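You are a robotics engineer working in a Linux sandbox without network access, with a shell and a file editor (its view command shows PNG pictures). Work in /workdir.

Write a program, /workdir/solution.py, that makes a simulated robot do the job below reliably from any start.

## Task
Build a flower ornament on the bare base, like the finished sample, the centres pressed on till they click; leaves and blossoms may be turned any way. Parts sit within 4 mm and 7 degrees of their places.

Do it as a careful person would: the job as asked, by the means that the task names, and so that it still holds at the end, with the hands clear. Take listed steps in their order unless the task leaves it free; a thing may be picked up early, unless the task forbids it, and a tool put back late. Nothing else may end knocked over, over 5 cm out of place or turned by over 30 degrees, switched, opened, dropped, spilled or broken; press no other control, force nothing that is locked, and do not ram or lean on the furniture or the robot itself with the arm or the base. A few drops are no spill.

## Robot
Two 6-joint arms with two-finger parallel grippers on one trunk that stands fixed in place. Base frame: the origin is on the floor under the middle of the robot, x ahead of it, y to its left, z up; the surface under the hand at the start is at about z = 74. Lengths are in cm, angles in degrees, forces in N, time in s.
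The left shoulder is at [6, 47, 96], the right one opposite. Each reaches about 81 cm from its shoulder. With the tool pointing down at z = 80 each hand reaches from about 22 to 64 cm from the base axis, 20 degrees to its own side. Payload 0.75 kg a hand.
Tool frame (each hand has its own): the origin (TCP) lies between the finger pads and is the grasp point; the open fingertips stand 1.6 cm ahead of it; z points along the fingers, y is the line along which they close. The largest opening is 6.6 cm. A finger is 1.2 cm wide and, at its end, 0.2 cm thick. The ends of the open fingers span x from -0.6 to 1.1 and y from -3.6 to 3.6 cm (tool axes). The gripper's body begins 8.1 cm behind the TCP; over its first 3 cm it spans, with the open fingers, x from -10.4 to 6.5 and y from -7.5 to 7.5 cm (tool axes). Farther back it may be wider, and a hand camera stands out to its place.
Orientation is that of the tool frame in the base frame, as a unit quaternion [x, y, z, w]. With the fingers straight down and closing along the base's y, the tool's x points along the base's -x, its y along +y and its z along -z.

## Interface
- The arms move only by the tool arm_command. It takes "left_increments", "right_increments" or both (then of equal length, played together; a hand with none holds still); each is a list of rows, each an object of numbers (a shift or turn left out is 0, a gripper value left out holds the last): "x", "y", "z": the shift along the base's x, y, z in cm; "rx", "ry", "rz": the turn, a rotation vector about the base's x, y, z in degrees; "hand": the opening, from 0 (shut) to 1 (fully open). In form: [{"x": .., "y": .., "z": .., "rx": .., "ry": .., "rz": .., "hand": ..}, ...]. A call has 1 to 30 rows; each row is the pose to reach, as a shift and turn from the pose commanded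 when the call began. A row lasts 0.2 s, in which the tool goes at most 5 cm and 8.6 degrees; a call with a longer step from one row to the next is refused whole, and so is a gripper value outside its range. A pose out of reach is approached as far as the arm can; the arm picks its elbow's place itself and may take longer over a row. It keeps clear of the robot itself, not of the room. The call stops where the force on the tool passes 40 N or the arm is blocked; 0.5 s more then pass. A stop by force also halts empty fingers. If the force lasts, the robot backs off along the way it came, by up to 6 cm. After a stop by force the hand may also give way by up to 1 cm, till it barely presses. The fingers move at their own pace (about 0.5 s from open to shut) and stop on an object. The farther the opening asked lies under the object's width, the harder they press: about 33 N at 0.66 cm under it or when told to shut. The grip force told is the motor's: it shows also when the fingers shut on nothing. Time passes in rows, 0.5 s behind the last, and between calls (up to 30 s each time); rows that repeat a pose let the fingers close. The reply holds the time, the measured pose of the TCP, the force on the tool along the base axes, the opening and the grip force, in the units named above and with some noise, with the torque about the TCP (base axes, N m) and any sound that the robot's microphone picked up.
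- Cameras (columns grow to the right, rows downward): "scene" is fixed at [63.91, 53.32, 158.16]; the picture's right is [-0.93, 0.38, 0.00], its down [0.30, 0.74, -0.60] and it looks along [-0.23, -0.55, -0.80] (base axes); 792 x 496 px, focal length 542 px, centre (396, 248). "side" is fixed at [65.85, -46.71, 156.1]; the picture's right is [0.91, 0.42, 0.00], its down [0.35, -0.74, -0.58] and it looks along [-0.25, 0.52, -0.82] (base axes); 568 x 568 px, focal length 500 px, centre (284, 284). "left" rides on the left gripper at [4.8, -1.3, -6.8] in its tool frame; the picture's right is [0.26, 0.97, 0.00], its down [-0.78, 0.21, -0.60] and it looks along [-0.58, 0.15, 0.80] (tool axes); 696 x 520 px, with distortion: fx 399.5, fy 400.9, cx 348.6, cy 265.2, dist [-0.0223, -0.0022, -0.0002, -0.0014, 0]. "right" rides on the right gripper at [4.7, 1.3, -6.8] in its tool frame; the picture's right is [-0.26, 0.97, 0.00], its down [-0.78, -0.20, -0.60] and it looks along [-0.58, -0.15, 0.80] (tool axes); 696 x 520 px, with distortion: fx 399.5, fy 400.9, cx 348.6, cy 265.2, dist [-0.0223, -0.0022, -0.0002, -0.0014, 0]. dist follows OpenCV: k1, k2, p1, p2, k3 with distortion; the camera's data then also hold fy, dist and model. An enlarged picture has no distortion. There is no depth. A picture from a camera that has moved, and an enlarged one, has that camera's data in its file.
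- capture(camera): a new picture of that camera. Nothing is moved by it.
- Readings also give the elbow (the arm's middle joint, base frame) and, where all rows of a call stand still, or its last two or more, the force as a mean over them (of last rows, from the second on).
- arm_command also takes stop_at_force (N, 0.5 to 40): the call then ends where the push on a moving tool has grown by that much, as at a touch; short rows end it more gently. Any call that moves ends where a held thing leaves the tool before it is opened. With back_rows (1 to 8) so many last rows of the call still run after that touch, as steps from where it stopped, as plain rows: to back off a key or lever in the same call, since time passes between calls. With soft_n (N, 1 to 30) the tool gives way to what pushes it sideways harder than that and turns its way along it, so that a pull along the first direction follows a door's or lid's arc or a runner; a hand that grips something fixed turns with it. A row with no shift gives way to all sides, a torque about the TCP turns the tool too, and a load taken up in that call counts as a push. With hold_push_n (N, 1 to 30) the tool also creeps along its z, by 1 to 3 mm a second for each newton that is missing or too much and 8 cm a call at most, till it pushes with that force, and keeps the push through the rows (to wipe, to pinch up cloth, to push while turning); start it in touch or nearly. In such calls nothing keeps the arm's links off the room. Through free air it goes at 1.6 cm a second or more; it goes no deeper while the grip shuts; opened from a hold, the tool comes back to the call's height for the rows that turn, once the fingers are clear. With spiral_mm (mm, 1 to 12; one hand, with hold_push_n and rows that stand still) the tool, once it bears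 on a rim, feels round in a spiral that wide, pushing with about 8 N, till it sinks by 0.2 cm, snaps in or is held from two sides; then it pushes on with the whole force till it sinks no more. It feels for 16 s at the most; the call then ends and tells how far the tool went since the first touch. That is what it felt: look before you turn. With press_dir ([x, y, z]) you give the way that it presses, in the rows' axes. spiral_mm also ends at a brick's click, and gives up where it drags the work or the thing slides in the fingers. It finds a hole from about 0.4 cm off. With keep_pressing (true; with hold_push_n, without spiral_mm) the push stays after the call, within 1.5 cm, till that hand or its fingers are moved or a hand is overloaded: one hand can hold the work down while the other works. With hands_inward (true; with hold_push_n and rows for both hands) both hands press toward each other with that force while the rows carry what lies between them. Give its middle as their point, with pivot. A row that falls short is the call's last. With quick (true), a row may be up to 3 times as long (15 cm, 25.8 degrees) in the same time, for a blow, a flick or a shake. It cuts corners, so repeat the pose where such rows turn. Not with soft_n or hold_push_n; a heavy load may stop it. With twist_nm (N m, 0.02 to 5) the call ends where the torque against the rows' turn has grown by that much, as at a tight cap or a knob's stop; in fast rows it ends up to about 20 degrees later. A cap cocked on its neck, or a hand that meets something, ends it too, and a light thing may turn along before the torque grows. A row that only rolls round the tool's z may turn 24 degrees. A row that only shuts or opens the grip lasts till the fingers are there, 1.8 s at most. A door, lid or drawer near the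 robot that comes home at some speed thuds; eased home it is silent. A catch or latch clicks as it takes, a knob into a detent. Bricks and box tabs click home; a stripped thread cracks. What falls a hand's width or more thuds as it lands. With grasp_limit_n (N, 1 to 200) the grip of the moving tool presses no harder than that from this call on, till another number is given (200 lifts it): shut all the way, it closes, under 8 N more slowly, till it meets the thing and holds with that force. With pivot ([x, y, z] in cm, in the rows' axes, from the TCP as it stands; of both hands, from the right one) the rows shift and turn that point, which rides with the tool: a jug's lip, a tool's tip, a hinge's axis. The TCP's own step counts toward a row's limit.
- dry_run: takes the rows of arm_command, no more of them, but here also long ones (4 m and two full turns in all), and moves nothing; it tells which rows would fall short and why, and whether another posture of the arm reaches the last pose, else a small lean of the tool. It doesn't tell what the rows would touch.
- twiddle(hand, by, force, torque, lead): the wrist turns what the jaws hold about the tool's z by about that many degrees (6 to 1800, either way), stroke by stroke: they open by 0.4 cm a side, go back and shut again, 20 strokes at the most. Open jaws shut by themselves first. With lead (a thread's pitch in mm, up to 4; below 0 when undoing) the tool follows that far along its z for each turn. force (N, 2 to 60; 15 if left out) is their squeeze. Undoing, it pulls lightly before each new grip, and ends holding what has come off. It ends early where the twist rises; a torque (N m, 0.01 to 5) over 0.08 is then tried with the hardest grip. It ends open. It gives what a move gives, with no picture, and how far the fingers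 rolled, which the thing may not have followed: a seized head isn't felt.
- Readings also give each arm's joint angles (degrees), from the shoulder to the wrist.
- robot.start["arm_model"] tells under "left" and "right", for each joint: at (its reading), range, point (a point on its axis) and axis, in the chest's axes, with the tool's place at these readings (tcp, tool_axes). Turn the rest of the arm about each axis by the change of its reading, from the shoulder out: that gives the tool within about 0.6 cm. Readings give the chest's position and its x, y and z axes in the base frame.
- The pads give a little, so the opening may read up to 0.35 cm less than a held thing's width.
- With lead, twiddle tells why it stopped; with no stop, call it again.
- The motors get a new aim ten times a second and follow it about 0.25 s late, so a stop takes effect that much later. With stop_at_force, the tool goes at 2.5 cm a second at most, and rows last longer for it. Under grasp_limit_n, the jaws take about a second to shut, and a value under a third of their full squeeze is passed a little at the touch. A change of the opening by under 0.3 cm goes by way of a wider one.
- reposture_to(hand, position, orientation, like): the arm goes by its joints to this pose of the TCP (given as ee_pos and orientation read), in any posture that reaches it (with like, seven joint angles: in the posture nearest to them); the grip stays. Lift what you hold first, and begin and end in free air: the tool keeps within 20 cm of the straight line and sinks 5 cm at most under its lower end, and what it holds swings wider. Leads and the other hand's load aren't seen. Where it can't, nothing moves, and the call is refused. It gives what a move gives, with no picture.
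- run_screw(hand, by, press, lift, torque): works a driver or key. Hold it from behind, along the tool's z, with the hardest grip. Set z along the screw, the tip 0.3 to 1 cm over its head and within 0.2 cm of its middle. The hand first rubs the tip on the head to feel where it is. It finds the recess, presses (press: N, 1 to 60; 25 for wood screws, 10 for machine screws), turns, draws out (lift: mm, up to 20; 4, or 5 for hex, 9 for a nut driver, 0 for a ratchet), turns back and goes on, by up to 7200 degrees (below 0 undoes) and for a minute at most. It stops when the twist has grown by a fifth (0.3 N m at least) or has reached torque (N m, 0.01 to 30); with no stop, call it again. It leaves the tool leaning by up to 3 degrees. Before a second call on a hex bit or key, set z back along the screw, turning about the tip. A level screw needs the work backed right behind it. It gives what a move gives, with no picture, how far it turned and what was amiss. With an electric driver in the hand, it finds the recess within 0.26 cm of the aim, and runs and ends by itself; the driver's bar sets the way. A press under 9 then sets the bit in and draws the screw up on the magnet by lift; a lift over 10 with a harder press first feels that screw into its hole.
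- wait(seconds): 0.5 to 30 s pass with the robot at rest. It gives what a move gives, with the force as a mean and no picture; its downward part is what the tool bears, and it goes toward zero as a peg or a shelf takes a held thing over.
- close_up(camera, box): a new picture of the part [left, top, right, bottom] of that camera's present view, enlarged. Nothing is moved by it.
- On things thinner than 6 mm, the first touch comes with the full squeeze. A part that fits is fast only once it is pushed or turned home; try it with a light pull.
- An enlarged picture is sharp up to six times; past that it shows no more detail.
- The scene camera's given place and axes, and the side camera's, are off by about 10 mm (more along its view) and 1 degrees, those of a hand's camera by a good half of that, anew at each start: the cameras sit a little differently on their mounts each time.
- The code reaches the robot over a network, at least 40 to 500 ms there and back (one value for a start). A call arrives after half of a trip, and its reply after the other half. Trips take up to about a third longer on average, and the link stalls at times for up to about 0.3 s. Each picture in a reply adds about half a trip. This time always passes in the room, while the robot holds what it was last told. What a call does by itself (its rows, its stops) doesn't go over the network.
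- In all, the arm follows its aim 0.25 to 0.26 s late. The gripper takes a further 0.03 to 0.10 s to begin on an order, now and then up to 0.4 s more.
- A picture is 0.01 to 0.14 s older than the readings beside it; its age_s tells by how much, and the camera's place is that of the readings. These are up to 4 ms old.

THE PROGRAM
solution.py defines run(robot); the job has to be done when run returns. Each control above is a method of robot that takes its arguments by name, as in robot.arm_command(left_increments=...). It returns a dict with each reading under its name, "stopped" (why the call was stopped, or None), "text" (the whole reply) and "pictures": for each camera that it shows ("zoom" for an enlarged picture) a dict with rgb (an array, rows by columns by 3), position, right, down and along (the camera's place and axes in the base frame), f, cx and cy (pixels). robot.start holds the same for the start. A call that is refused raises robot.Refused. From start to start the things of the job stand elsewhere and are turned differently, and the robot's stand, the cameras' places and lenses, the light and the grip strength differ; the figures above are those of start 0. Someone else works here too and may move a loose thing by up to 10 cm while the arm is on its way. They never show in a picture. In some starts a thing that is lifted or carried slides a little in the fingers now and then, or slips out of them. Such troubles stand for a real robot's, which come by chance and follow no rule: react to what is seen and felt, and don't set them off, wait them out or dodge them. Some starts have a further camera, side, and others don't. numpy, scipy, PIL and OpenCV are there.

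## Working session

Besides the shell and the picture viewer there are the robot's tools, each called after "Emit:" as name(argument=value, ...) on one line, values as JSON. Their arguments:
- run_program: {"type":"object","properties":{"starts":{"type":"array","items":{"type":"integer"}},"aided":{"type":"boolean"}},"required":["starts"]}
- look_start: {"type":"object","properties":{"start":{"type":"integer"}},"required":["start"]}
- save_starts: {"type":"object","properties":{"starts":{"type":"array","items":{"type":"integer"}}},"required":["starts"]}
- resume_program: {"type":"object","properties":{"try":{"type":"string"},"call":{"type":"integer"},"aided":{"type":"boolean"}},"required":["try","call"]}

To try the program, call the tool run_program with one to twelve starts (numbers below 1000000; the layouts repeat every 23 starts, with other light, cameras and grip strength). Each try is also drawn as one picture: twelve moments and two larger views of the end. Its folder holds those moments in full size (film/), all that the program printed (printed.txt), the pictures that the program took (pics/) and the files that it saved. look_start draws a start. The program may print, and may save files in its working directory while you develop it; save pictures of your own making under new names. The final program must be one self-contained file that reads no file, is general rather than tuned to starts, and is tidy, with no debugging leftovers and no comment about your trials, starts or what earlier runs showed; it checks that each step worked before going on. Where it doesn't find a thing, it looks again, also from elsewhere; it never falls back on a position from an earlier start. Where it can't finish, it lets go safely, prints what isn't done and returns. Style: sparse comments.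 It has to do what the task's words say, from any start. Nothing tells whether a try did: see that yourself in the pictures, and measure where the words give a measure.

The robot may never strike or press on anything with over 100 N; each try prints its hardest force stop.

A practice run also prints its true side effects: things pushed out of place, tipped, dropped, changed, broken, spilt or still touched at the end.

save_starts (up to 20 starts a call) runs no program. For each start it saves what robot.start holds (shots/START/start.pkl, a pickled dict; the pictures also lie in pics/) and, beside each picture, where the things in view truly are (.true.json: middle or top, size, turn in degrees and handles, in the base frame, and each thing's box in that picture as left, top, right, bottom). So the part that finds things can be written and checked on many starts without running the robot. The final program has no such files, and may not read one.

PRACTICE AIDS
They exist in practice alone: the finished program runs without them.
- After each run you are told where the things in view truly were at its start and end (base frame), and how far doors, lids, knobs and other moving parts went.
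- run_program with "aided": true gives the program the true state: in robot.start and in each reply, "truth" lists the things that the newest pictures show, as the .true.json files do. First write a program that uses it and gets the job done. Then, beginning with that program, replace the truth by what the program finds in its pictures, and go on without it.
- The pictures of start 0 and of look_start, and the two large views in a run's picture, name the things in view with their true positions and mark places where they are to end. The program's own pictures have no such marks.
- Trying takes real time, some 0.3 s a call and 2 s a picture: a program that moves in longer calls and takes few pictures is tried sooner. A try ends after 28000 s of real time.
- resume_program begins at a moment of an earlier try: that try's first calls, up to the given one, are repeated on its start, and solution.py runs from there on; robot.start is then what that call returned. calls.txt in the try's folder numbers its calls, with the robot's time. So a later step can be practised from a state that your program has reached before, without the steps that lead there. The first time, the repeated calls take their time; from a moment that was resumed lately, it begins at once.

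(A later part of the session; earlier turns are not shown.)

```bash
cd /workdir && cat src/40_calibration.py src/45_space.py; cat dev.py t13.py t26.py t3.py
```

```text
# ---------------------------------------------------------------- calibration

def whitener(covariance):
    return np.linalg.inv(np.linalg.cholesky(covariance))


class Calibration:
    """Finds the joint offsets and camera mounts of both arms from their pictures of the base and the fingers."""

    def __init__(self, arms, base):
        self.arms, self.base, self.guess = list(arms), base.copy(), base.copy()
        self.views, self.fingers = [], {}

    def add_view(self, arm, picture, camera):
        """camera: a body that was fitted to the base at its present estimate."""
        read = camera_pose(picture) @ inverse(arm.nominal_mount) @ inverse(arm.kin.forward(arm.q))
        self.views.append((arm, read, arm.q, arm.kin.load(arm.q), inverse(self.base) @ camera.T,
                           whitener(camera.spread + doubt(0.03, 0.1))))

    def add_fingers(self, arm, camera):
        self.fingers[arm] = (camera.local, whitener(camera.spread + doubt(0.02, 0.2)))

    def solve(self):
        def unpack(x):
            fixes = {arm: x[3 + 16 * i:19 + 16 * i] * Arm.UNSURE for i, arm in enumerate(self.arms)}
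            return self.guess @ pose([3 * x[0], 3 * x[1], 0], yawed(3 * x[2])), fixes

        def errors(x):
            base, fixes = unpack(x)
            mounts = {arm: arm.nominal_mount @ moved_by(fixes[arm][10:]) for arm in self.arms}
            rows = [white @ difference(base @ seen, read @ arm.kin.forward(q + arm.offsets(load, fixes[arm])) @ mounts[arm])
                    for arm, read, q, load, seen, white in self.views]
            return np.array(rows + [white @ difference(seen, mounts[arm]) for arm, (seen, white) in self.fingers.items()])

        shift = difference(self.guess, self.base)
        x = np.r_[shift[:2] / 3, np.degrees(shift[5]) / 3, np.concatenate([arm.fix / Arm.UNSURE for arm in self.arms])]
        for step in range(4):
            e = errors(x)
            J = np.stack([(errors(x + 1e-4 * d) - e) / 1e-4 for d in np.eye(len(x))], -1).reshape(-1, len(x))
            w = np.repeat(1 / (1 + (e ** 2).sum(1) / 16 * (step > 0)), 6)
            x = x - np.linalg.solve(J.T @ (J * w[:, None]) + np.eye(len(x)), J.T @ (w * e.ravel()) + x)
        self.base, fixes = unpack(x)
        for arm in self.arms:
            arm.fix = fixes[arm]
        return np.linalg.norm(errors(x), axis=1)


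def white_balance(picture):
    """Gains that turn the table to a middle grey."""
    view = View(picture, Body(camera_pose(picture)), np.ones(3))
    spots = np.array([(x, y, TABLE) for x in np.arange(22, 68, 0.7) for y in np.arange(-30, 30, 0.7)])
    uv, depth = view.project(spots)
    uv = uv[view.inside(uv, 2) & (depth > 1)].astype(int)
    colours = cv2.blur(view.rgb, (3, 3))[uv[:, 1], uv[:, 0]] + 0.004 if len(uv) > 200 else view.rgb[::8, ::8].reshape(-1, 3) + 0.004
    colours = colours[colours.mean(1) > 0.6 * np.percentile(colours.mean(1), 50)]
    tint = np.log(colours / colours.mean(1, keepdims=True))
    for keep in (70, 60):
        off = np.linalg.norm(tint - np.median(tint, 0), axis=1)
        near = off <= np.percentile(off, keep)
        colours, tint = colours[near], tint[near]
    return 0.5 / np.median(colours.mean(1)) / np.exp(np.median(tint, 0))


def fit_fingers(arm, pictures, opening):
    """The camera's place in the tool frame, from the fingers in the mean of several pictures."""
    mean = np.mean([p["rgb"] / np.median(p["rgb"]) for p in pictures], 0) * 128
    picture, best = dict(pictures[0], rgb=mean), None
    fingers, camera = Body(np.eye(4), shape=gripper(opening), colour="dark"), Body(arm.mount)
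    view = View(picture, camera, np.ones(3))
    for depth in np.arange(-2.4, 2.5, 0.6):
        view.camera = Body(arm.nominal_mount @ pose([0, 0, depth]), doubt((0.5, 0.5, 1.0), 0.7))
        scan(view, fingers, 1.8)
        view.camera.prior = arm.nominal_mount
        fit([(view, fingers)], (0.4, 0.3, 0.2, 0.1, 0.05, 0.03))
        score, length = agreement(view, fingers)
        if length > 6 and (best is None or score > best[0]):
            best = (score, view.camera)
    return best or (0.0, None)


# ---------------------------------------------------------------- keeping clear

class Part(Body):
    """A piece of the kit. Its parent is nothing while it is loose, a hand while it is held, else what it sits on."""

    def __init__(self, kind, colour, length, T):
        super().__init__(T, None, None, SHAPES[length or kind], colour)
        self.kind, self.length, self.sort = kind, length, (kind, colour, length)
        self.score, self.seat, self.handy, self.fallen = 0.0, None, False, False
        self.unsure(0.6)

    def __str__(self):
        return f"the {self.length} cm stem" if self.length else f"the {self.colour} {self.kind}"

    @property
    def awry(self):
        return self.T[2, 2] < 0.99

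    @property
    def middle(self):
        return apply(self.T, self.shape.middle)

    def unsure(self, shift):
        """Lets the next fit move the part along what it stands on, or freely if it has fallen."""
        turning = 10 if PERIOD[self.kind] else 0.1
        if self.awry or self.fallen:
            self.assume(self.local, doubt(shift, (10, 10, turning), self.shape.middle))
        else:
            self.assume(self.local, doubt((shift, shift, 0.07), (0.5, 0.5, turning)))


def resting(shape, place, R):
    """The pose of a shape that lies at a place, turned so."""
    return pose(place - R @ shape.middle * [1, 1, 0] - (shape.cloud @ R[2]).min() * UP, R)


def covers(block, points, margin=0.0):
    """Which points lie over or under a block."""
    return np.all(np.abs(apply(inverse(block.T), points)[..., :2]) < np.array(block.shape.block[:2]) / 2 + margin, -1)


def balls_of(bodies):
    return np.vstack([[0, 0, 0, 0.0]] + [np.column_stack([apply(b.T, b.shape.balls[:, :3]), b.shape.balls[:, 3]]) for b in bodies])


def arm_balls(arm, joints, room):
    tool, points, _ = arm.kin.frames(joints)
    hand = ([(0, y, -9.2, 3.2) for y in (-5.5, -2, 2, 5.5)] + [(x, 0, -10.3, 3.0) for x in (-5, -8.5)] + [(4.7, 0, -7.3, 2.4)]
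            + [(0, 0, z, 4.0) for z in (-13.5, -17, -20.5)]
            + [(0.3, s * (arm.opening / 2 + 0.55 * r), z, r) for s in (1, -1) for z, r in ((1, 0.7), (-0.4, 1.2), (-2.4, 1.9), (-5.2, 2.8))])
    hand = np.array(hand)
    links = np.vstack([np.linspace(points[1], points[2], 6), np.linspace(points[2], points[3], 7)])
    return np.vstack([np.column_stack([apply(tool, hand[:, :3]), hand[:, 3] + room]),
                      np.column_stack([links, np.full(len(links), 4.5 + room)])])


def segment_distance(points, a, b):
    t = np.clip((points - a) @ (b - a) / ((b - a) @ (b - a)), 0, 1)
    return np.linalg.norm(points - a - t[:, None] * (b - a), axis=1)


class Room:
    """What one arm has to keep clear of, with its fingers so far open and this load (balls in the tool frame)."""

    def __init__(self, arm, bodies, more_balls, opening, load=None):
        self.arm, self.balls, self.load = arm, np.vstack([balls_of(bodies), more_balls]), load
        low, high, self.pad = hand_boxes(opening, arm.kin.side)
        self.middle, self.half = (low + high)[:, None] / 2, (high - low)[:, None] / 2
        self.corners = corners(low, high).reshape(-1, 3)
        blocks = [body for body in bodies if body.shape.block]
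        self.sizes = np.array([body.shape.block for body in blocks])[:, None] / 2
        self.blocks = np.array([inverse(body.T @ pose(body.shape.block[2] / 2 * UP)) for body in blocks])

    def over(self, points):
        """How far each point is from the table and the blocks."""
        local = points @ self.blocks[:, :3, :3].transpose(0, 2, 1) + self.blocks[:, None, :3, 3]
        return np.minimum((np.abs(local) - self.sizes).max(2).min(0), points[:, 2] - TABLE)

    def clearance(self, joints, working=False):
        """The least distance to anything; working fingers may come right down to the table and the blocks."""
        tool, points, _ = self.arm.kin.frames(joints)
        local = apply(inverse(tool), self.balls[:, :3])
        near = ((local - [0, 0, -8]) ** 2).sum(1) < 400
        local, radius = local[near], self.balls[near, 3]
        out = np.maximum(np.abs(local - self.middle) - self.half, 0)
        gaps = (np.sqrt((out * out).sum(2)) - radius).min(1, initial=9)
        floor = self.over(apply(tool, self.corners)).reshape(-1, 8).min(1)
        if working:
            floor[:8] = 4 * floor[:8] + 0.8
        least = [5.0, (np.minimum(gaps, floor) - self.pad).min(),
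                 (segment_distance(self.balls[:, :3], points[2], points[3]) - self.balls[:, 3]).min() - 5]
        if self.load is not None:
            least.append((np.linalg.norm(local - self.load[:, None, :3], axis=2) - radius - self.load[:, 3:]).min(initial=9))
            least.append((self.over(apply(tool, self.load[:, :3])) - self.load[:, 3]).min())
        return float(min(least))

    def free(self, a, b, start, goal):
        """Whether the way between two postures is clear; less room is asked near the ends of the whole route."""
        n = int(np.abs(b - a) @ [55, 50, 45, 15, 20, 10] / 1.8) + 2
        for i in sorted(range(1, n + 1), key=lambda i: -(i & -i)):
            joints = a + (b - a) * i / n
            place = self.arm.kin.forward(joints)[:3, 3]
            wanted = min([2.2] + [room - 0.3 + 0.12 * np.linalg.norm(place - end) for end, room in (start, goal)])
            if self.clearance(joints) < wanted:
                return False
        return True

    def way_out(self, joints):
        """Small steps of single joints that lead up and away from what is close."""
        kin, path = self.arm.kin, [joints]
        steps = np.vstack([np.eye(6), -np.eye(6), np.zeros(6)]) * [0.02, 0.02, 0.025, 0.05, 0.04, 0.06]
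        while len(path) < 20 and (len(path) < 6 or self.clearance(path[-1]) < 3):
            path.append(max(path[-1] + steps, key=lambda q: 0.3 * kin.forward(q)[2, 3] - 4 * np.exp(-self.clearance(q)) + 0.1 * ease(kin, q, 0)))
        return path[1:]

    def route(self, a, b):
        """Postures to pass between a and b, or None."""
        way = self.plain_route(a, b)
        if way is None:
            out, back = self.way_out(a), self.way_out(b)[::-1]
            between = self.plain_route(out[-1], back[0])
            way = None if between is None else out + between + back
        return way

    def plain_route(self, a, b):
        kin = self.arm.kin
        ends = [(kin.forward(q)[:3, 3], self.clearance(q)) for q in (a, b)]

        def raised(q, up, back):
            T = kin.forward(q)
            wrist = T[:3, 3] - kin.hand * T[:3, 2] - kin.shoulder
            for more in (0, 3, 6, 10):
                higher = kin.solve(shifted(T, up * UP - (back + more) * toward(heading(wrist))), q)
                if higher is not None and ease(kin, higher, 0) > -3:
                    return higher if np.abs(higher - q)[3] < 0.6 else np.r_[higher[:3], q[3:]]

        ways = [(0, 0), (4, 0), (8, 0), (13, 0), (6, 6), (19, 3), (13, 12), (25, 8), (3, 10)]
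        first, last = ([q if way == (0, 0) else raised(q, *way) for way in ways] for q in (a, b))
        first = [q for q in first if q is a or (q is not None and self.free(a, q, *ends))]
        last = [q for q in last if q is b or (q is not None and self.free(q, b, *ends))]
        pairs = sorted(itertools.product(first, last), key=lambda p: np.abs(p[0] - a)[:3].sum() + np.abs(p[1] - b)[:3].sum())
        for p, q in pairs:
            if self.free(p, q, *ends):
                return [via for via in (p, q) if via is not a and via is not b]
        home = rest_posture(self.arm)
        p = next((q for q in first if self.free(q, home, *ends)), None)
        q = next((q for q in last if self.free(home, q, *ends)), None)
        return None if p is None or q is None else [via for via in (p, home, q) if via is not a and via is not b]


def ease(kin, joints, least_bend=11.0):
    """0 for a comfortable posture, less for one near the end of reach or with a stretched or twisted wrist."""
    if joints is None or np.any(joints < kin.limits[:, 0] + 0.06) or np.any(joints > kin.limits[:, 1] - [0.06, -0.006, 0.06, 0.06, 0.06, 0.06]):
        return -99.0
    elbow, roll, bend = np.degrees([joints[2] - kin.kink, abs(joints[3]), abs(joints[4])])
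    if elbow < 16 or bend < least_bend or roll > 115 or abs(joints[5]) > 2.9:
        return -99.0
    return -(2.5 * ramp(elbow, 50, 16) ** 2 + 0.6 * ramp(roll, 25, 100) + ramp(bend, 2 * least_bend + 1, least_bend)
             + 0.8 * ramp(elbow, 125, 160))


def radial(arm, point):
    return heading(np.asarray(point) - arm.kin.shoulder)


def rest_posture(arm):
    place = arm.kin.shoulder + [17, 9 * arm.kin.side, 11]
    return arm.kin.solve(pose(place, tool_axes(radial(arm, place), 5)))
import glob,json,pickle,sys,os
exec(''.join(open(f).read() for f in sorted(glob.glob('/workdir/src/*.py'))))
if 'run' not in globals(): run=None
exec(open('/workdir/devtail.py').read())
_LOG=sys.stdout
from mont import mont
def truth(s):
    T={}
    for k in (s%23,s%23+23):
      for f in glob.glob(f'/workdir/shots/{k}/pics/*.true.json'):
        for t in json.load(open(f))['things']: T[(t['name'],tuple(t['centre']))]=t
    return list(T.values())
def tbase(s):
    t=[t for t in truth(s) if 'base' in t['name']][0]; return pose(t['centre'][:2]+[74],yawed(t['yaw']))
def u8(im): return np.clip(im*255,0,255).astype(np.uint8)[...,::-1].copy()
def records(d):
    f=open(d+'/rec.pkl','rb'); S=pickle.load(f); L=[]
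    while True:
        try: L.append(pickle.load(f))
        except Exception: return S,L
class Replay:
    """Gives back the recorded replies of a run, in order; skips pictures that are not asked for."""
    class Refused(Exception): pass
    def __init__(self,d):
        self.d=d; self.start,self.L=records(d); self.i=0
        F=sorted(glob.glob(d+'/pics/*_zoom.png'),key=lambda f:int(os.path.basename(f).split('_')[0]))
        self.files=dict(zip([i for i,l in enumerate(self.L) if l[0]=='close_up'],F))
    def reply(self,i):
        r=self.L[i][2]; _STATE['calls']=i+1; _STATE['time']=r.get('time',_STATE['time'])
        if r.get('truth'): _STATE['truth']=r['truth']
        return dict(r,pictures={c:dict(p,rgb=cv2.imread(self.files[i])[...,::-1].copy()) for c,p in r['pictures'].items()})
    def __getattr__(self,name):
        def call(**kw):
            while self.L[self.i][0]!=name or self.L[self.i][1].get('camera')!=kw.get('camera'):
                assert self.L[self.i][0]=='close_up',(self.i,self.L[self.i][0],name)
                self.i+=1
            self.i+=1
            return self.reply(self.i-1)
        return call
class Mock:
    class Refused(Exception): pass
    def __init__(self,s): self.start=pickle.load(open(f'/workdir/shots/{s}/start.pkl','rb'))
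def plot(series,w=620,h=400,title=''):
    im=np.full((h,w,3),255,np.uint8); Y=np.concatenate([np.ravel(s) for s in series]); lo,hi=Y.min()-1e-6,Y.max()+1e-6; cols=[(0,0,0),(0,0,220),(0,160,0),(220,0,0),(0,180,220),(200,0,200),(180,180,0),(120,120,120)]
    st=10**np.floor(np.log10((hi-lo)/2))
    for g in np.arange(np.ceil(lo/st)*st,hi,st):
        y=int(h-10-(g-lo)/(hi-lo)*(h-30)); cv2.line(im,(0,y),(w,y),(225,225,225)); cv2.putText(im,'%g'%round(g,4),(2,y),0,.35,(0,0,0))
    for s,c in zip(series,cols):
        p=np.column_stack([np.linspace(30,w-5,len(s)),h-10-(np.array(s)-lo)/(hi-lo)*(h-30)]).astype(np.int32); cv2.polylines(im,[p],False,c,1,cv2.LINE_AA)
        for u in p: cv2.circle(im,tuple(u.tolist()),2,c,-1)
    cv2.putText(im,title,(60,14),0,.5,(0,0,0)); return im
def quiet():
    global _LOG,show
    _LOG=open('/dev/null','w'); show=lambda *a:None
class Stop(BaseException): pass
def upto(d,n):
    """Replays a run of the same code up to a call; gives the bench and the job."""
    R=Replay('runs/'+d); reply=R.reply
    def limited(i):
        if i>=n: raise Stop
        return reply(i)
    R.reply=limited
    global _LOG,show
    keep=_LOG,show; quiet()
    b=Bench(R); j=None
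    try: b.survey(); j=Job(b); j.build()
    except Stop: pass
    _LOG,show=keep
    return b,j
def why(room,q,working=False):
    tool=room.arm.kin.forward(q); local=apply(inverse(tool),room.balls[:,:3]); out=np.maximum(np.abs(local-room.middle)-room.half,0)
    g=np.sqrt((out*out).sum(2))-room.balls[:,3]-room.pad[:,None]; i,k=np.unravel_index(np.argmin(g),g.shape)
    fl=room.over(apply(tool,room.corners)).reshape(-1,8).min(1)-room.pad
    return 'clear %.2f box %d gap %.2f ball %s floor box %d %.2f'%(room.clearance(q,working),i,g.min(),room.balls[k].round(1),8+np.argmin(fl[8:]),fl[8:].min())
from t3 import *
import dev
dev.quiet()
class FakeJob(Job):
    def move(self,part,way):
        if isinstance(way,Drag):
            self.out.append('DRAG%s%s%d%s:%.1f>'%(part.kind[0],way.arm.hand[0].upper(),way.tilt,way.shift[:2].round(1).tolist(),way.merit)); part.local=shifted(part.local,way.shift); return
        pl=Planner(self.bench,part,way.to); ins,w=pl.grasp(way.hold,way.tilt); yaw=placement(pl.room(way.arm,w,way.to),ins,way.to)[1]
        self.out.append('%s%s%d@%d:%.1f%s'%(part.kind[0],way.arm.hand[0].upper(),way.tilt,way.hold[0],way.merit,'' if way.to in self.seats else '>'))
        part.parent=way.to.host; part.local=way.to.local@pose(R=yawed(yaw)); part.handy=True
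        if way.to in self.seats: part.seat,way.to.part=way.to,part
    def candidates(self,seat):
        P=[p for p in self.bench.parts if seat.takes(p)]
        if not P:
            p=Part(seat.kind,seat.colour,seat.length,seat.local); p.parent=seat.host; p.seat=seat; seat.part=p; self.bench.parts.append(p)
        return P
if __name__=='__main__':
  for s in map(int,sys.argv[1:]):
    b=fake(s); t=time.time(); j=FakeJob(b); j.troubles=(); j.out=[]; j.build()
    print(s,'%.0fs'%(time.time()-t),' '.join(o for o in j.out if '>' in o or float(o.split(':')[1].rstrip('>'))<-2.5),'LEFT',[(str(p),p.T[:2,3].round().tolist()) for p in b.parts if p.seat is None and any(x.part is None and x.takes(p) and (x.after is None or x.after.part) for x in j.seats)],flush=True)
from t3 import *
import dev
dev.quiet()
ims={}
for s in map(int,sys.argv[1:]):
    b=fake(s); seats=seats_on(b.base); hard=[]
    for p in b.parts:
        if p.length: continue
        seat=next(x for x in seats if x.takes(p)); W=Planner(b,p,seat).takings()
        if not W or W[0].merit<-1.8:
            w=W[0] if W else None
            if w:
                ins,wd=grasp(p,w.hold,w.tilt); room=b.room(w.arm,opening_for(wd),[p],alone=True); q=w.arm.kin.solve(p.T@ins)
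            print(s,p,p.T[:2,3].round(1),'in base',apply(inverse(b.base.T),p.T[:3,3])[:2].round(1),'far %.1f'%min(flat(p.T[:3,3]-a.kin.shoulder) for a in b.arms),
              w and ('%.1f %s hold %d %.1f tilt %d ease %.1f gap %.2f'%(w.merit,w.arm.hand,w.hold[0],w.hold[2],w.tilt,ease(w.arm.kin,q),room.clearance(q,True))),flush=True)
from dev import *
import time,os
def fake(s):
    b=Bench(Mock(s)); b.set_base(tbase(s)); n={'shortest':9.6,'short':11.6,'tall':13.6,'tallest':15.6}
    for a in b.arms:
        q=rest_posture(a); a.q=q; a.read=a.kin.forward(q)
    for t in truth(s):
        w=t['name'].split(); T=pose(t['centre'][:2]+[74],yawed(t['yaw']))
        if 'stem' in w: b.parts.append(Part('stem','green',n[w[0]],shifted(T,FOOT*UP)))
        for k in ('blossom','leaf','heart','centre'):
            if k in w and t['centre'][2]<76: b.parts.append(Part(k,{'leaf':'green','centre':'yellow'}.get(k,w[0]),None,T))
    b.place_rack([p for p in b.parts if p.length])
    p=b.lenses['scene']; v=View(p,Body(camera_pose(p)),b.gain['scene'])
    G=[max((G,G@pose(R=yawed(180))),key=lambda G:bloom(v,G)) for G in slab_guesses(v)]; G=[g for g in G if g[0,3]>62 and abs(g[1,3])<30]
    if G: b.sample=ornament(G[0])
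    d='runs/013_start%d/survey.pkl'%s
    if os.path.exists(d):
        for k,c,l,T,sc in pickle.load(open(d,'rb'))['parts']:
            if k=='centre' and sc>0.55 and T[1,3]>-15 and not b.rivals((k,c,None),T[:3,3]): b.parts.append(Part(k,c,None,T))
    return b
```

```bash
cd /workdir && cat src/55_bench.py
```

```text
# ---------------------------------------------------------------- what is on the table

SURE = 0.8
KIT = {**{("blossom", colour, None): 1 for _, _, colour in FLOWERS}, **{("heart", colour, None): 1 for _, colour in HEARTS},
       ("leaf", "green", None): len(FLOWERS), ("centre", "yellow", None): len(FLOWERS), **{("stem", "green", n): 1 for n in LENGTHS}}


class Bench:
    """The cameras, the arms, and all that is known of the things on the table."""

    def __init__(self, robot):
        self.robot, self.lenses = robot, robot.start["pictures"]
        self.arms = [Arm(robot, hand) for hand in HANDS]
        self.gain = {name: white_balance(picture) for name, picture in self.lenses.items()}
        self.fixed = {name: Body(camera_pose(p), doubt(1.2, 1.2)) for name, p in self.lenses.items() if name not in HANDS}
        self.lookouts = {arm: lookouts(arm) for arm in self.arms}
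        self.base, self.rack, self.stand = None, None, Body(pose([0, 0, 77.3]), shape=STAND)
        self.pegs, self.sample, self.parts, self.slots = [], [], [], {}
        # spots examined in this search; places where a close look found nothing; where parts fell; where one was missed last
        self.tried, self.misses, self.falls, self.last_seen = [], [], [], None
        self.setbacks = []

    def other(self, arm):
        return self.arms[arm is self.arms[0]]

    def loose(self):
        return [part for part in self.parts if part.parent is None]

    def things(self):
        return [body for body in (self.stand, self.base, self.rack) if body] + self.pegs + self.sample + self.parts

    def setback(self, part, arm, tool):
        """How much it counts against this pose of the tool that like ones have failed on the part."""
        return sum(0.9 * np.exp(-(angle_between(tool[:3, 1], then[:3, 1]) / 18) ** 2) for sort, who, then in self.setbacks
                   if sort == part.sort and who is arm and flat(tool[:3, 3] - then[:3, 3]) < 3.5)

    def look(self, eye, points=None):
        """A view from an arm or from a fixed camera, enlarged on these points."""
        riding = isinstance(eye, Arm)
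        name = eye.hand if riding else eye
        lens = self.lenses[name]
        size = np.array(lens["rgb"].shape[1::-1])
        low, width = np.zeros(2), size
        if points is not None:
            local = apply(inverse(eye.T @ eye.mount if riding else self.fixed[eye].T), points)
            uv = [lens["cx"], lens["cy"]] + lens["f"] * local[:, :2] / np.maximum(local[:, 2:], 1)
            uv = np.clip(uv, 0, size)
            width = np.clip((np.ptp(uv, axis=0) / size).max(), 1 / 6, 1) * size
            low = np.clip((uv.min(0) + uv.max(0) - width) / 2, 0, size - width)
        picture = self.robot.close_up(camera=name, box=[int(v) for v in (*low, *(low + width))])["pictures"]["zoom"]
        if riding:
            eye.read = camera_pose(picture) @ inverse(eye.nominal_mount)
        blockers = self.blockers()
        return View(picture, Body(eye.mount, None, eye.frame) if riding else self.fixed[eye], self.gain[name], blockers)

    def blockers(self):
        arms = [body for arm in self.arms for body in arm.bodies()]
        return arms + [Twin(body) if any(body is arm.held for arm in self.arms) else body for body in self.things()]

    # moving

    def room(self, arm, opening=None, without=(), alone=False, other_also_at=(), finished=False):
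        other, bodies = self.other(arm), self.things() + (ornament(self.base.T)[1:] if finished else [])
        bodies = [body for body in bodies if body is not arm.held and body not in without]
        balls = np.zeros((0, 4)) if alone else np.vstack([arm_balls(other, q, 1.0) for q in (other.joints, *other_also_at)])
        load = None if arm.held is None or arm.held in without else arm.held.shape.balls.copy()
        if load is not None:
            load[:, :3] = apply(arm.held.local, load[:, :3])
        return Room(arm, bodies, balls, arm.opening if opening is None else opening, load)

    def travel(self, arm, joints, opening=None, rest=2):
        """Takes an arm to a posture, clear of all things; the other arm makes way if it has to."""
        self.make_way(arm, [joints])
        for attempt in range(2):
            way = self.room(arm, max(arm.opening, opening or 0)).route(arm.joints, joints)
            if way is not None:
                return arm.follow([q for via in way for q in (via, via)] + [joints], opening, rest)
            if attempt == 0:
                self.park(self.other(arm))
        raise Failed("no free way")

    def make_way(self, arm, postures):
        """Parks the other arm if it stands near one of these postures."""
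        other = self.other(arm)
        mine, others = np.vstack([arm_balls(arm, q, 0) for q in postures]), arm_balls(other, other.joints, 0)
        if (np.linalg.norm(mine[:, None, :3] - others[:, :3], axis=2) - mine[:, 3:] - others[:, 3]).min() < 2.5:
            self.park(other)

    def park(self, arm):
        home = rest_posture(arm)
        if np.abs(arm.joints - home).max() > 0.15:
            way = self.room(arm).route(arm.joints, home)
            if way is None:
                raise Failed("no free way")
            arm.follow([q for via in way for q in (via, via)] + [home])

    # finding the base, and learning the arms' errors from it

    def fit_slab(self, eye, guess):
        """A slab of the base's size, fitted to an enlarged view."""
        view = self.look(eye, apply(guess, BASE.cloud * [1.3, 1.8, 1]))
        view.camera, view.blockers = Body(view.camera.T), []
        slab = Body(guess, doubt((2, 2, 0.05 if self.base else 1), (0.2, 0.2, 6) if self.base else (1.2, 1.2, 6)), None, BASE, "clay")
        scan(view, slab, 3, range(-9, 10, 3))
        fit([(view, slab)], (1, 0.6, 0.4, 0.25, 0.15))
        return view, slab

    def find_base(self, views):
        """Tells the bare base from the sample by its flowers, and its front from its back by its holes."""
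        about, slabs = pose(R=yawed(180)), []
        for eye, wide in views:
            for guess in slab_guesses(wide):
                view, slab = self.fit_slab(eye, guess)
                flowers, T = max(((bloom(wide, T), T) for T in (slab.T, slab.T @ about)), key=lambda pair: pair[0])
                if flowers < 0.3:
                    slab.local = slab.prior = max(slab.T, slab.T @ about, key=lambda T: hole_darkness(view, T))
                    fit([(view, slab)], (0.25, 0.15, 0.1))
                    T = slab.T
                share, length = agreement(view, slab)
                slabs.append((share * min(length, 80), flowers, on_table(T)))
                log("slab", eye if isinstance(eye, str) else eye.hand, T[:3, 3], heading(T[:3, 0]), share, length, flowers)  #D
        slabs.sort(key=lambda slab: -slab[0])
        sample = next((T for score, flowers, T in slabs if flowers >= 0.3 and score > 12), None)
        if sample is not None:
            self.sample = ornament(sample)
        bare = [T for score, flowers, T in slabs if flowers < 0.3 and score > 32
                and (sample is None or flat(T[:3, 3] - sample[:3, 3]) > 9)]
        return bare[0] if bare else None

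    def check_base(self):
        """Finds the base again if it no longer is where it was."""
        found = []
        for name in self.fixed:
            near = [T for T in slab_guesses(self.look(name)) if flat(T[:3, 3] - self.base.T[:3, 3]) < 13]
            for T in near:
                view, slab = self.fit_slab(name, T if T[:3, 0] @ self.base.T[:3, 0] > 0 else T @ pose(R=yawed(180)))
                found.append((np.prod(agreement(view, slab)) - np.prod(agreement(view, self.base)), on_table(slab.T)))
        log("check base", [(gain, difference(self.base.T, T)) for gain, T in found])  #D
        for gain, T in sorted(found, key=lambda pair: -pair[0])[:1]:
            if gain > 20 and np.abs(apply(T, BASE.cloud) - apply(self.base.T, BASE.cloud)).max() > 0.6:
                self.set_base(T)

    def set_base(self, T):
        if self.base is None:
            self.base = Body(T, None, None, BASE, "clay")
            self.pegs = [Body(pose([*peg, BASE_TOP]), None, self.base, PEG, "wood") for peg, _ in HEARTS]
        self.base.local, self.base.prior = T.copy(), T.copy()

    def register(self, view, covariance, radius):
        """Fits the view's camera to the base; tells whether the base was well seen."""
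        camera, view.camera = view.camera, Body(view.camera.T, covariance)
        base = Body(self.base.T, None, None, BASE, "clay")
        blockers, view.blockers = view.blockers, [b for b in view.blockers if b is not self.base]
        if camera.parent:
            view.blockers = [Body(inverse(camera.local), None, view.camera, b.shape) for b in blockers if b.parent is camera.parent]
        scan(view, base, radius)
        fit([(view, base)], (1.2, 0.8, 0.5, 0.3, 0.15, 0.08, 0.05))
        share, length = agreement(view, base)
        log("  register", share, length)  #D
        view.blockers = blockers
        if share < 0.6 or length < 25:
            view.camera = camera
        return view.camera is not camera

    def calibrate(self):
        """Shows the base to each hand camera from many postures; gives those views."""
        calibration, views = Calibration(self.arms, self.base.T), []
        for arm in self.arms:
            pictures, good = [], 0
            for joints in base_lookouts(self.lookouts[arm], self.base.T, arm.joints):
                self.travel(arm, joints)
                view = self.look(arm)
                pictures.append(view.picture)
                views.append((view, arm, arm.read, arm.q))
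                if self.register(view, doubt(2, 4), 6 if good < 3 else 2.5):
                    calibration.add_view(arm, view.picture, view.camera)
                    good += 1
                view.cache.clear()
                if len(pictures) % 4 == 0:
                    share, camera = fit_fingers(arm, pictures, arm.opening)
                    log("  fingers", share)  #D
                    if share > 0.5:
                        calibration.add_fingers(arm, camera)
                if good:
                    left = calibration.solve()
                    log("  left", left)  #D
                    self.set_base(calibration.base)
                if good >= 7 and len(pictures) % 4 == 0 and arm in calibration.fingers:
                    break
            log("fix", np.degrees(arm.fix[:10]), arm.fix[10:13], np.degrees(arm.fix[13:]))  #D
            self.park(arm)
            if good < 4:
                raise Failed(f"the {arm.hand} camera did not make out the base")
        for view, arm, read, q in views:
            frame = Body(arm.true(read, q))
            view.camera, view.blockers = Body(arm.mount, None, frame), [Body(np.eye(4), None, frame, gripper(arm.opening))]
        return [view for view, *_ in views]

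    # finding the loose parts

    def floor(self, place):
        """The height of what a part would lie on at a place; None on the sample."""
        if self.sample and covers(self.sample[0], place, 0.5):
            return None
        return TABLE + BASE_TOP * any(covers(block, place) for block in (self.base, self.rack) if block)

    def has_fallen(self, sort, place):
        return any(what == sort and (sort[0] == "stem" or flat(where - place) < 30) for what, where in self.falls)

    def rivals(self, sort, place):
        """The known parts that a find at a place would have to be instead of."""
        return [p for p in self.loose() if flat(p.middle - place) < 1.6 + 0.5 * p.shape.radius
                and (p.sort == sort or not (p.length or self.has_fallen(sort, place)))]

    def lacking(self, least=SURE):
        """The sorts of the kit that are not all known as surely as this."""
        return [sort for sort, count in KIT.items() if count > sum(p.sort == sort and (p.score > least or bool(p.parent)) for p in self.parts)]

    def plain(self, view):
        """The view with its camera held fast, and only the arms and the tall things in its way."""
        view = copy.copy(view)
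        view.camera = Body(view.camera.T)
        low = [p for p in self.loose() if not p.length or p.fallen]
        view.blockers = [b for b in view.blockers if b.shape.balls.size == 0] + [b for b in self.things() if b not in low]
        return view

    def poses_at(self, view, sort, spot):
        """How a part that shows at a spot may lie: flat on the table or, after a fall, anyhow and on the base or the rack too."""
        kind, _, length = sort
        shape, fallen, uv = SHAPES[length or kind], self.has_fallen(sort, spot[:3, 3]), view.project(spot[:3, 3] + 0.7 * UP)[0]
        poses = []
        for R, level in itertools.product(attitudes(kind), (TABLE, TABLE + BASE_TOP)) if fallen else [(np.eye(3), TABLE)]:
            R = spot[:3, :3] @ R
            middle = view.on_plane(uv, apply(resting(shape, level * UP, R), shape.middle)[2])
            if self.floor(middle) == level and not hidden(view, None, middle[None])[0]:
                poses.append(resting(shape, np.r_[middle[:2], level], R))
        return poses

    def examine(self, view, sort, poses):
        part = recognise(view, sort, poses)
        part.score *= 0.75 ** sum(what == sort and flat(where - part.middle) < 1 for what, where in self.misses)
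        part.fallen = self.has_fallen(sort, part.middle)
        return part

    def detect(self, view):
        """Adds the lacking parts that a view shows lying."""
        view = self.plain(view)
        for sort in self.lacking():
            for spot in spots_of(view, *sort) if sort[0] != "stem" or sort in dict(self.falls) else ():
                place = spot[:3, 3]
                px = view.f / view.project(place)[1]
                tried = sum(what == sort and flat(where - place) < 1.5 and px < 1.4 * then for what, where, then in self.tried)
                poses = self.poses_at(view, sort, spot) if tried < 3 and all(p.score <= SURE for p in self.rivals(sort, place)) else []
                if poses:
                    self.tried.append((sort, place, px))
                    part = self.examine(view, sort, poses)
                    near = self.rivals(sort, part.middle)
                    if part.score > max([0.5] + [p.score for p in near]):
                        self.parts = [p for p in self.parts if p not in near] + [part]
        view.cache.clear()

    def confirm(self):
        """Takes a closer look at the doubtful parts, and drops those that are more than the kit has."""
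        for part in [p for p in self.loose() if not p.length and p.score <= SURE and p.sort in self.lacking()]:
            place, scores = part.middle, []
            for eye in self.fixed:
                if part.score <= SURE and not hidden(View(self.lenses[eye], self.fixed[eye], 1, self.blockers()), part, place[None])[0]:
                    view = self.plain(self.look(eye, place + corners(-4 * np.ones(3), 4 * np.ones(3))))
                    closer = self.examine(view, part.sort, [part.T])
                    show("confirm", view, [closer])  #D
                    scores.append(closer.score)
                    part.score = max(scores)
        for sort, count in KIT.items():
            ranked = sorted((p for p in self.parts if p.sort == sort), key=lambda p: -p.score - bool(p.parent))
            self.parts = [p for p in self.parts if p not in ranked[count:] and (p.score > 0.4 or p.parent)]

    def detect_stems(self, views):
        """Adds the stems that the views show standing, in the rack or in the base."""
        lengths = [n for n in LENGTHS if not any(p.length == n and p.parent for p in self.parts)]
        found = []
        for spot in stem_spots(views):
            if self.floor(spot) is None or any(p.length and p.parent and flat(p.T[:3, 3] - spot) < 2.5 for p in self.parts):
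                continue
            best = [copy.copy(view) for view in views_round(views, spot)]
            for view in best:
                view.camera = Body(view.camera.T, doubt(0.1, 0.1))
                view.blockers = [Body(pose(spot), shape=SOCKET), self.base] + [b for b in view.blockers if b.shape.balls.size == 0]
            for length in lengths if best else ():
                stem = Part("stem", "green", length, pose(spot + FOOT * UP))
                fit([(view, stem) for view in best], (0.5, 0.3, 0.2, 0.1))
                stem.score = sum(mean_agreement(best, stem, around)[0] for around in (None, apply(stem.T, length * UP))) / 2
                log("  stem", spot, length, stem.T[:2, 3], stem.score, len(best))  #D
                found += [stem] * (stem.score > 0.45)
            for view in best:
                view.cache.clear()
        stems, known = [], [p for p in self.loose() if p.length]
        for stem in sorted(found, key=lambda s: -s.score) + known:
            if not any(p.length == stem.length or flat(p.middle - stem.middle) < 2.5 for p in stems):
                stems.append(stem)
        self.parts = [p for p in self.parts if p not in known] + stems
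        self.place_rack([p for p in stems if p in found and not covers(self.base, p.middle)])

    def find_stems(self, views):
        """Where these views leave a stem in doubt, the hands look at it from more sides."""
        self.detect_stems(views)
        doubtful = [p.T[:3, 3] for p in self.loose() if p.length and not p.fallen and p.score < SURE]
        if doubtful:
            place, options = np.mean(doubtful, 0), []
            for arm in self.arms:
                room = self.room(arm, alone=True)
                for joints, camera in self.lookouts[arm]:
                    seen, far = in_sight(camera, place + corners(np.array([-3, -3, 2]), np.array([3, 3, 15])))
                    if seen.all() and room.clearance(joints) > 3:
                        options.append((1 / far.mean(), heading(place - camera[:3, 3]), (arm, joints)))
            for arm, joints in varied(options, 4):
                self.travel(arm, joints)
                views = views + [self.look(arm)]
            self.detect_stems(views)

    def place_rack(self, stems):
        """The rack is known by the stems that stand in it."""
        places = np.reshape([p.T[:3, 3] for p in stems], (-1, 3))
        shifts = [apply(inverse(self.rack.T), p.T[:3, 3]) - self.slots[p.length] for p in stems if p.length in self.slots]
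        if len(stems) > max(1, len(self.slots)) or len(stems) == len(LENGTHS):
            along = heading(places[0] - max(places, key=lambda p: flat(p - places[0])))
            self.rack = Body(on_table(pose(places.mean(0), yawed(along))), shape=RACK)
            self.slots = {p.length: apply(inverse(self.rack.T), p.T[:3, 3]) for p in stems}
        elif len(shifts) > 1 and np.ptp(shifts, axis=0).max() < 2:
            self.rack.local = on_table(self.rack.T @ pose(np.mean(shifts, 0)))

    def tiles(self, near):
        """Enlarged views that together cover the table, as far as the fixed cameras see it."""
        for x, y in sorted(itertools.product((32, 61), (-28, 0, 28)), key=lambda tile: flat(tile - near[:2])):
            for name in self.fixed:
                yield self.look(name, np.array([(x + i * 18, y + j * 17.5, TABLE) for i in (-1, 1) for j in (-1, 1)]))

    def sweep(self, near):
        """Views of the hand cameras that cover the table twice over, beginning around a place."""
        spots = table_grid(2.5, 72).reshape(-1, 3) + UP
        spots = spots[np.abs(spots[:, 1]) < 44]
        worth = 0.15 + np.exp(-(np.linalg.norm(spots - near, axis=1) / 14) ** 2)
        options = [(arm, joints, *in_sight(camera, spots)) for arm in self.arms for joints, camera in self.lookouts[arm]]
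        for _ in range(16):
            gains = [worth @ (seen * ramp(far, 55, 32)) for _, _, seen, far in options]
            arm, joints, seen, far = options.pop(int(np.argmax(gains)))
            if self.room(arm, alone=True).clearance(joints) > 3:
                self.travel(arm, joints)
                view = self.look(arm)
                worth[seen & (far < 45) & ~hidden(view, None, spots)] *= 0.2
                yield view

    def search(self, near, found):
        """Looks over the table, with the fixed cameras and then from the hands, till what is wanted is found."""
        self.tried = []
        for arm in self.arms:
            self.park(arm)
        if any(kind == "stem" for kind, _, _ in self.lacking(0)):
            views = [self.look(name) for name in self.fixed] + list(itertools.islice(self.sweep(near), 6))
            self.find_stems(views)
            for view in views:
                self.detect(view)
        for view in () if found() else itertools.chain(self.tiles(near), self.sweep(near)):
            self.detect(view)
            if found():
                break
        for arm in self.arms:
            self.park(arm)
        self.confirm()

    def complete(self):
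        return not self.lacking(0) and all(kind == "stem" for kind, _, _ in self.lacking(0.7))

    def survey(self):
        for arm in self.arms:
            self.park(arm)
        wide = [(name, self.look(name)) for name in self.fixed]
        T = self.find_base(wide)
        for arm in self.arms * 2:
            if T is None:
                self.travel(arm, base_lookouts(self.lookouts[arm], pose([50, 0, TABLE]), arm.joints)[1 + len(wide)])
                wide.append((arm, self.look(arm)))
                T = self.find_base(wide[-1:])
                self.park(arm)
        if T is None:
            raise Failed("the bare base was not found")
        self.set_base(T)
        views = self.calibrate()
        for name in self.fixed:
            view = self.look(name, apply(self.base.T, BASE.cloud * [1.4, 2, 1]))
            if self.register(view, doubt(1.2, 1.2), 5):
                self.fixed[name].local = view.camera.T
        self.find_stems(views + [view for eye, view in wide if eye in self.fixed])
        for view in views:
            self.detect(view)
        for arm in self.arms:
            self.park(arm)
        self.confirm()
        if not self.complete():
            self.search(self.base.T[:3, 3], self.complete)


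def ornament(T):
    """The bodies of a finished ornament at this pose."""
    bodies = [Body(T, shape=BASE)] + [Body(T @ pose([*peg, BASE_TOP]), shape=SHAPES["heart"]) for peg, _ in HEARTS]
    for hole, length, _ in FLOWERS:
        bodies.append(Body(T @ pose([*hole, FOOT]), shape=SHAPES[length]))
        bodies += [Body(T @ pose([*hole, FOOT + length - down]), shape=SHAPES[kind])
                   for kind, down in (("blossom", COLLAR), ("blossom", SHOULDER), ("centre", SHOULDER - BLOSSOM_HEIGHT))]
    return bodies


def lookouts(arm):
    """Postures high over the table, each with its camera's pose."""
    found = []
    for far, side, height, tilt, turned in itertools.product(range(26, 70, 8), range(-10, 101, 12), (97, 104), (-20, 0, 20, 40), (-35, 0, 35)):
        azimuth = arm.kin.side * side
        place = arm.kin.shoulder * [1, 1, 0] + far * toward(azimuth) + height * UP
        if place[0] < 18 or place[0] > 60 or abs(place[1]) > 45:
            continue
        T = pose(place, tool_axes(azimuth + turned, tilt))
        joints = arm.kin.solve(T)
        if ease(arm.kin, joints) > -1.2:
            found.append((joints, T @ arm.mount))
    return found


def in_sight(camera, points):
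    """Which points a hand camera shows, clear of its own hand, and how far off they are."""
    local = apply(inverse(camera), points)
    x, y = (local[..., k] / np.maximum(local[..., 2], 0.1) for k in (0, 1))
    return (np.abs(x) < 0.82) & (y > -0.6) & (y < 0.1), np.linalg.norm(local, axis=-1)


def base_lookouts(postures, base, now):
    """Postures that show the base and differ as much as they can, in batches of four that are quick to visit."""
    points, pool = apply(base, BASE.cloud), []
    for joints, camera in postures:
        seen, far = in_sight(camera, points)
        if seen.mean() > 0.7 and far.mean() < 46:
            pool.append(joints)
    chosen = [min(pool, key=lambda q: np.abs(q - np.mean(pool, 0)).sum())]
    while len(chosen) < 12:
        chosen.append(max(pool, key=lambda q: min(np.linalg.norm((q - c) * [2, 2, 2, 1, 1, 0.5]) for c in chosen)))
    tour = chosen[:1]
    for batch in (chosen[1:8], chosen[8:]):
        while batch:
            tour.append(batch.pop(int(np.argmin([np.abs(q - tour[-1]).max() for q in batch]))))
    return tour
```

```bash
cd /workdir && grep -E "MOVE|FAILED|NO WAY|  !|askew|hooked|dragged|^.*part the yellow|fix" runs/025_start45/log.txt | cut -c1-220; cat ed.py; cat devtail.py; cat build.py
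```

```text
[33 48] fix [ 0.27 -0.13  0.39 -1.63 -1.61  0.88  0.02  0.01  0.1   0.04] [-0.55  0.71  0.49] [0.29 0.24 0.27]
[50 78] fix [ 0.77  0.49 -0.59 -1.31 -1.16 -3.92  0.01 -0.03  0.24  0.12] [ 0.09 -0.23 -1.02] [-0.42  0.16 -0.  ]
[53 82] part the yellow centre [42.58 -4.23] 0.00 1.00
[53 82] part the yellow centre [56.95  9.23] 0.00 0.99
[53 82] part the yellow centre [58.29 14.34] 0.00 1.00
[53 82] part the yellow centre [64.87 -4.17] 0.00 0.87
[53 82] MOVE the red heart [ 67.41 -20.95  73.98] -3.09 right (42, np.float64(-0.39), -0.0) 42 to [ 24. -13.  74.]
[67 133] MOVE the red heart [ 24.06 -13.17  74.  ] -0.14 right (90, np.float64(0.64), -0.0) 26 to the red heart
[91 171] MOVE the orange heart [ 40.83 -19.71  74.  ] -0.46 right (-90, np.float64(-0.64), -0.0) 10 to the orange heart
[168 300] MOVE the green leaf [ 64.84 -11.21  73.99] -3.79 right (40, 0.0, -1.3) 32 to [ 40. -17.  74.]
[182 349] MOVE the 9.6 cm stem [34.11 10.39 74.78] -0.29 right (96, 0.0, 0.0) 38 to the 9.6 cm stem
[258 465] MOVE the green leaf [ 35.16 -11.01  74.01] -0.01 right (180, 0.0, 0.0) 26 to the leaf on the 9.6 cm stem
[288 520] MOVE the white blossom [ 61.69 -33.78  73.98] -0.01 right (36, -0.57, 0.0) 26 to the blossom on the 9.6 cm stem
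[315 556] MOVE the yellow centre [42.58 -4.23 73.98] -0.01 right (48, 0.0, 0.0) 26 to the centre on the 9.6 cm stem
[336 599]   ! right None heard: snap 1.81
[343 606] MOVE the 11.6 cm stem [28.76  9.81 74.75] -0.01 left (84, 0.0, 0.0) 38 to the 11.6 cm stem
[390 688] MOVE the green leaf [ 37.78 -34.72  74.  ] -0.42 right (180, 0.0, 0.0) 37 to the leaf on the 11.6 cm stem
[418 737] MOVE the pink blossom [30.67  0.22 74.05] -0.44 right (180, -0.57, 0.0) 37 to the blossom on the 11.6 cm stem
[445 779] MOVE the yellow centre [56.95  9.23 73.99] -0.46 left (288, 0.0, 0.0) 37 to the centre on the 11.6 cm stem
[470 820]   ! left None heard: snap 1.80
[475 824] MOVE the 13.6 cm stem [44.8  11.59 74.8 ] -0.70 right (84, 0.0, 0.0) 55 to the 13.6 cm stem
[631 1100] MOVE the green leaf [ 34.82 -26.68  74.  ] -0.01 right (180, 0.0, 0.0) 26 to the leaf on the 13.6 cm stem
[659 1153] MOVE the purple blossom [ 50.02 -30.83  74.01] -0.01 right (108, -0.57, 0.0) 26 to the blossom on the 13.6 cm stem
[685 1194] MOVE the yellow centre [58.29 14.34 73.99] -2.21 left (300, 0.0, 0.0) 26 to [37.  0. 74.]
[699 1228] MOVE the yellow centre [36.87 -0.04 74.  ] -0.01 right (48, 0.0, 0.0) 26 to the centre on the 13.6 cm stem
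[737 1301]   ! right None heard: snap 1.81
[741 1306] MOVE the 15.6 cm stem [39.48 11.   74.81] -0.01 right (60, 0.0, 0.0) 38 to the 15.6 cm stem
[769 1357] MOVE the green leaf [ 40.08 -17.03  74.  ] -0.16 right (180, 0.0, 0.0) 32 to the leaf on the 15.6 cm stem
[796 1401] MOVE the blue blossom [ 31.   -19.13  74.02] -0.12 right (288, 0.57, 0.0) 32 to the blossom on the 15.6 cm stem
[820 1439] NO WAY the centre on the 15.6 cm stem [array([64.87, -4.17, 73.99])]
[820 1439] NO WAY the centre on the 15.6 cm stem [array([64.87, -4.17, 73.99])]
[820 1439] NO WAY the centre on the 15.6 cm stem [array([64.87, -4.17, 73.99])]
def sub(f,a,b):
    f='/workdir/src/'+[x for x in sorted(__import__('os').listdir('/workdir/src')) if x.startswith(f)][0] if f[0].isdigit() else f
    s=open(f).read(); assert s.count(a)==1,(f,a,s.count(a)); open(f,'w').write(s.replace(a,b))
def between(f,a,b,new):
    f='/workdir/src/'+[x for x in sorted(__import__('os').listdir('/workdir/src')) if x.startswith(f)][0]
    s=open(f).read(); i=s.index(a); j=s.index(b,i) if b else len(s); open(f,'w').write(s[:i]+new+s[j:])


# ---- development only
import pickle, time, traceback
np.set_printoptions(precision=2, suppress=True, linewidth=200)
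_LOG = None
_STATE = dict(calls=0, time=0.0, pic=0)
def log(*a):
    global _LOG
    if _LOG is None: _LOG = open('log.txt', 'w')
    print('[%d %.0f]' % (_STATE['calls'], _STATE['time']), *[('%.2f' % x if isinstance(x, (float, np.floating)) else x) for x in a], file=_LOG, flush=True)
def draw(view, bodies, scale=1):
    im = np.clip(view.picture['rgb'] * view.gain * 255, 0, 255).astype(np.uint8)[..., ::-1].copy()
    if scale != 1: im = cv2.resize(im, None, fx=scale, fy=scale, interpolation=cv2.INTER_CUBIC)
    for b in bodies:
        P, uv, n, h = outline(view, b, 5.0)
        for u, k in zip(uv, h): cv2.circle(im, tuple(np.round(((u + .5) * scale - .5) * 16).astype(int).tolist()), 13, (0, 255, 255) if k else (255, 255, 0), -1, cv2.LINE_AA, 4)
    return im
def show(tag, view, bodies):
    import os
    os.makedirs('dbg', exist_ok=True)
    _STATE['pic'] += 1
    cv2.imwrite('dbg/%04d_%03d_%s.jpg' % (_STATE['calls'], _STATE['pic'], tag), draw(view, bodies), [1, 88])
class Recorder:
    def __init__(self, robot):
        self._r, self.start, self.Refused = robot, robot.start, robot.Refused
        self._f = open('rec.pkl', 'wb'); pickle.dump(robot.start, self._f)
    def __getattr__(self, name):
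        def call(**kw):
            r = getattr(self._r, name)(**kw)
            _STATE['calls'] += 1; _STATE['time'] = r.get('time', _STATE['time']); _STATE['last'] = r
            if r.get('truth'): _STATE['truth'] = r['truth']
            slim = dict(r, pictures={k: dict(p, rgb=None) for k, p in r.get('pictures', {}).items()})
            pickle.dump((name, kw, slim), self._f); self._f.flush()
            return r
        return call
_run = run
def run(robot):
    t = time.process_time()
    try: _run(Recorder(robot))
    except Exception: log(traceback.format_exc()); print(traceback.format_exc()[-600:])
    log('cpu', time.process_time() - t)
import glob,sys,re
src=''.join(open(f).read() for f in sorted(glob.glob('/workdir/src/*.py')))
if len(sys.argv)>1 and sys.argv[1]=='final':
    src=''.join(l for l in src.splitlines(True) if not l.rstrip().endswith('#D'))
else:
    for f in sys.argv[1:]: src+=open(f).read()
    src+=open('/workdir/devtail.py').read()
compile(src,'solution.py','exec')
open('/workdir/solution.py','w').write(src); print(len(src.splitlines()),'lines')
```

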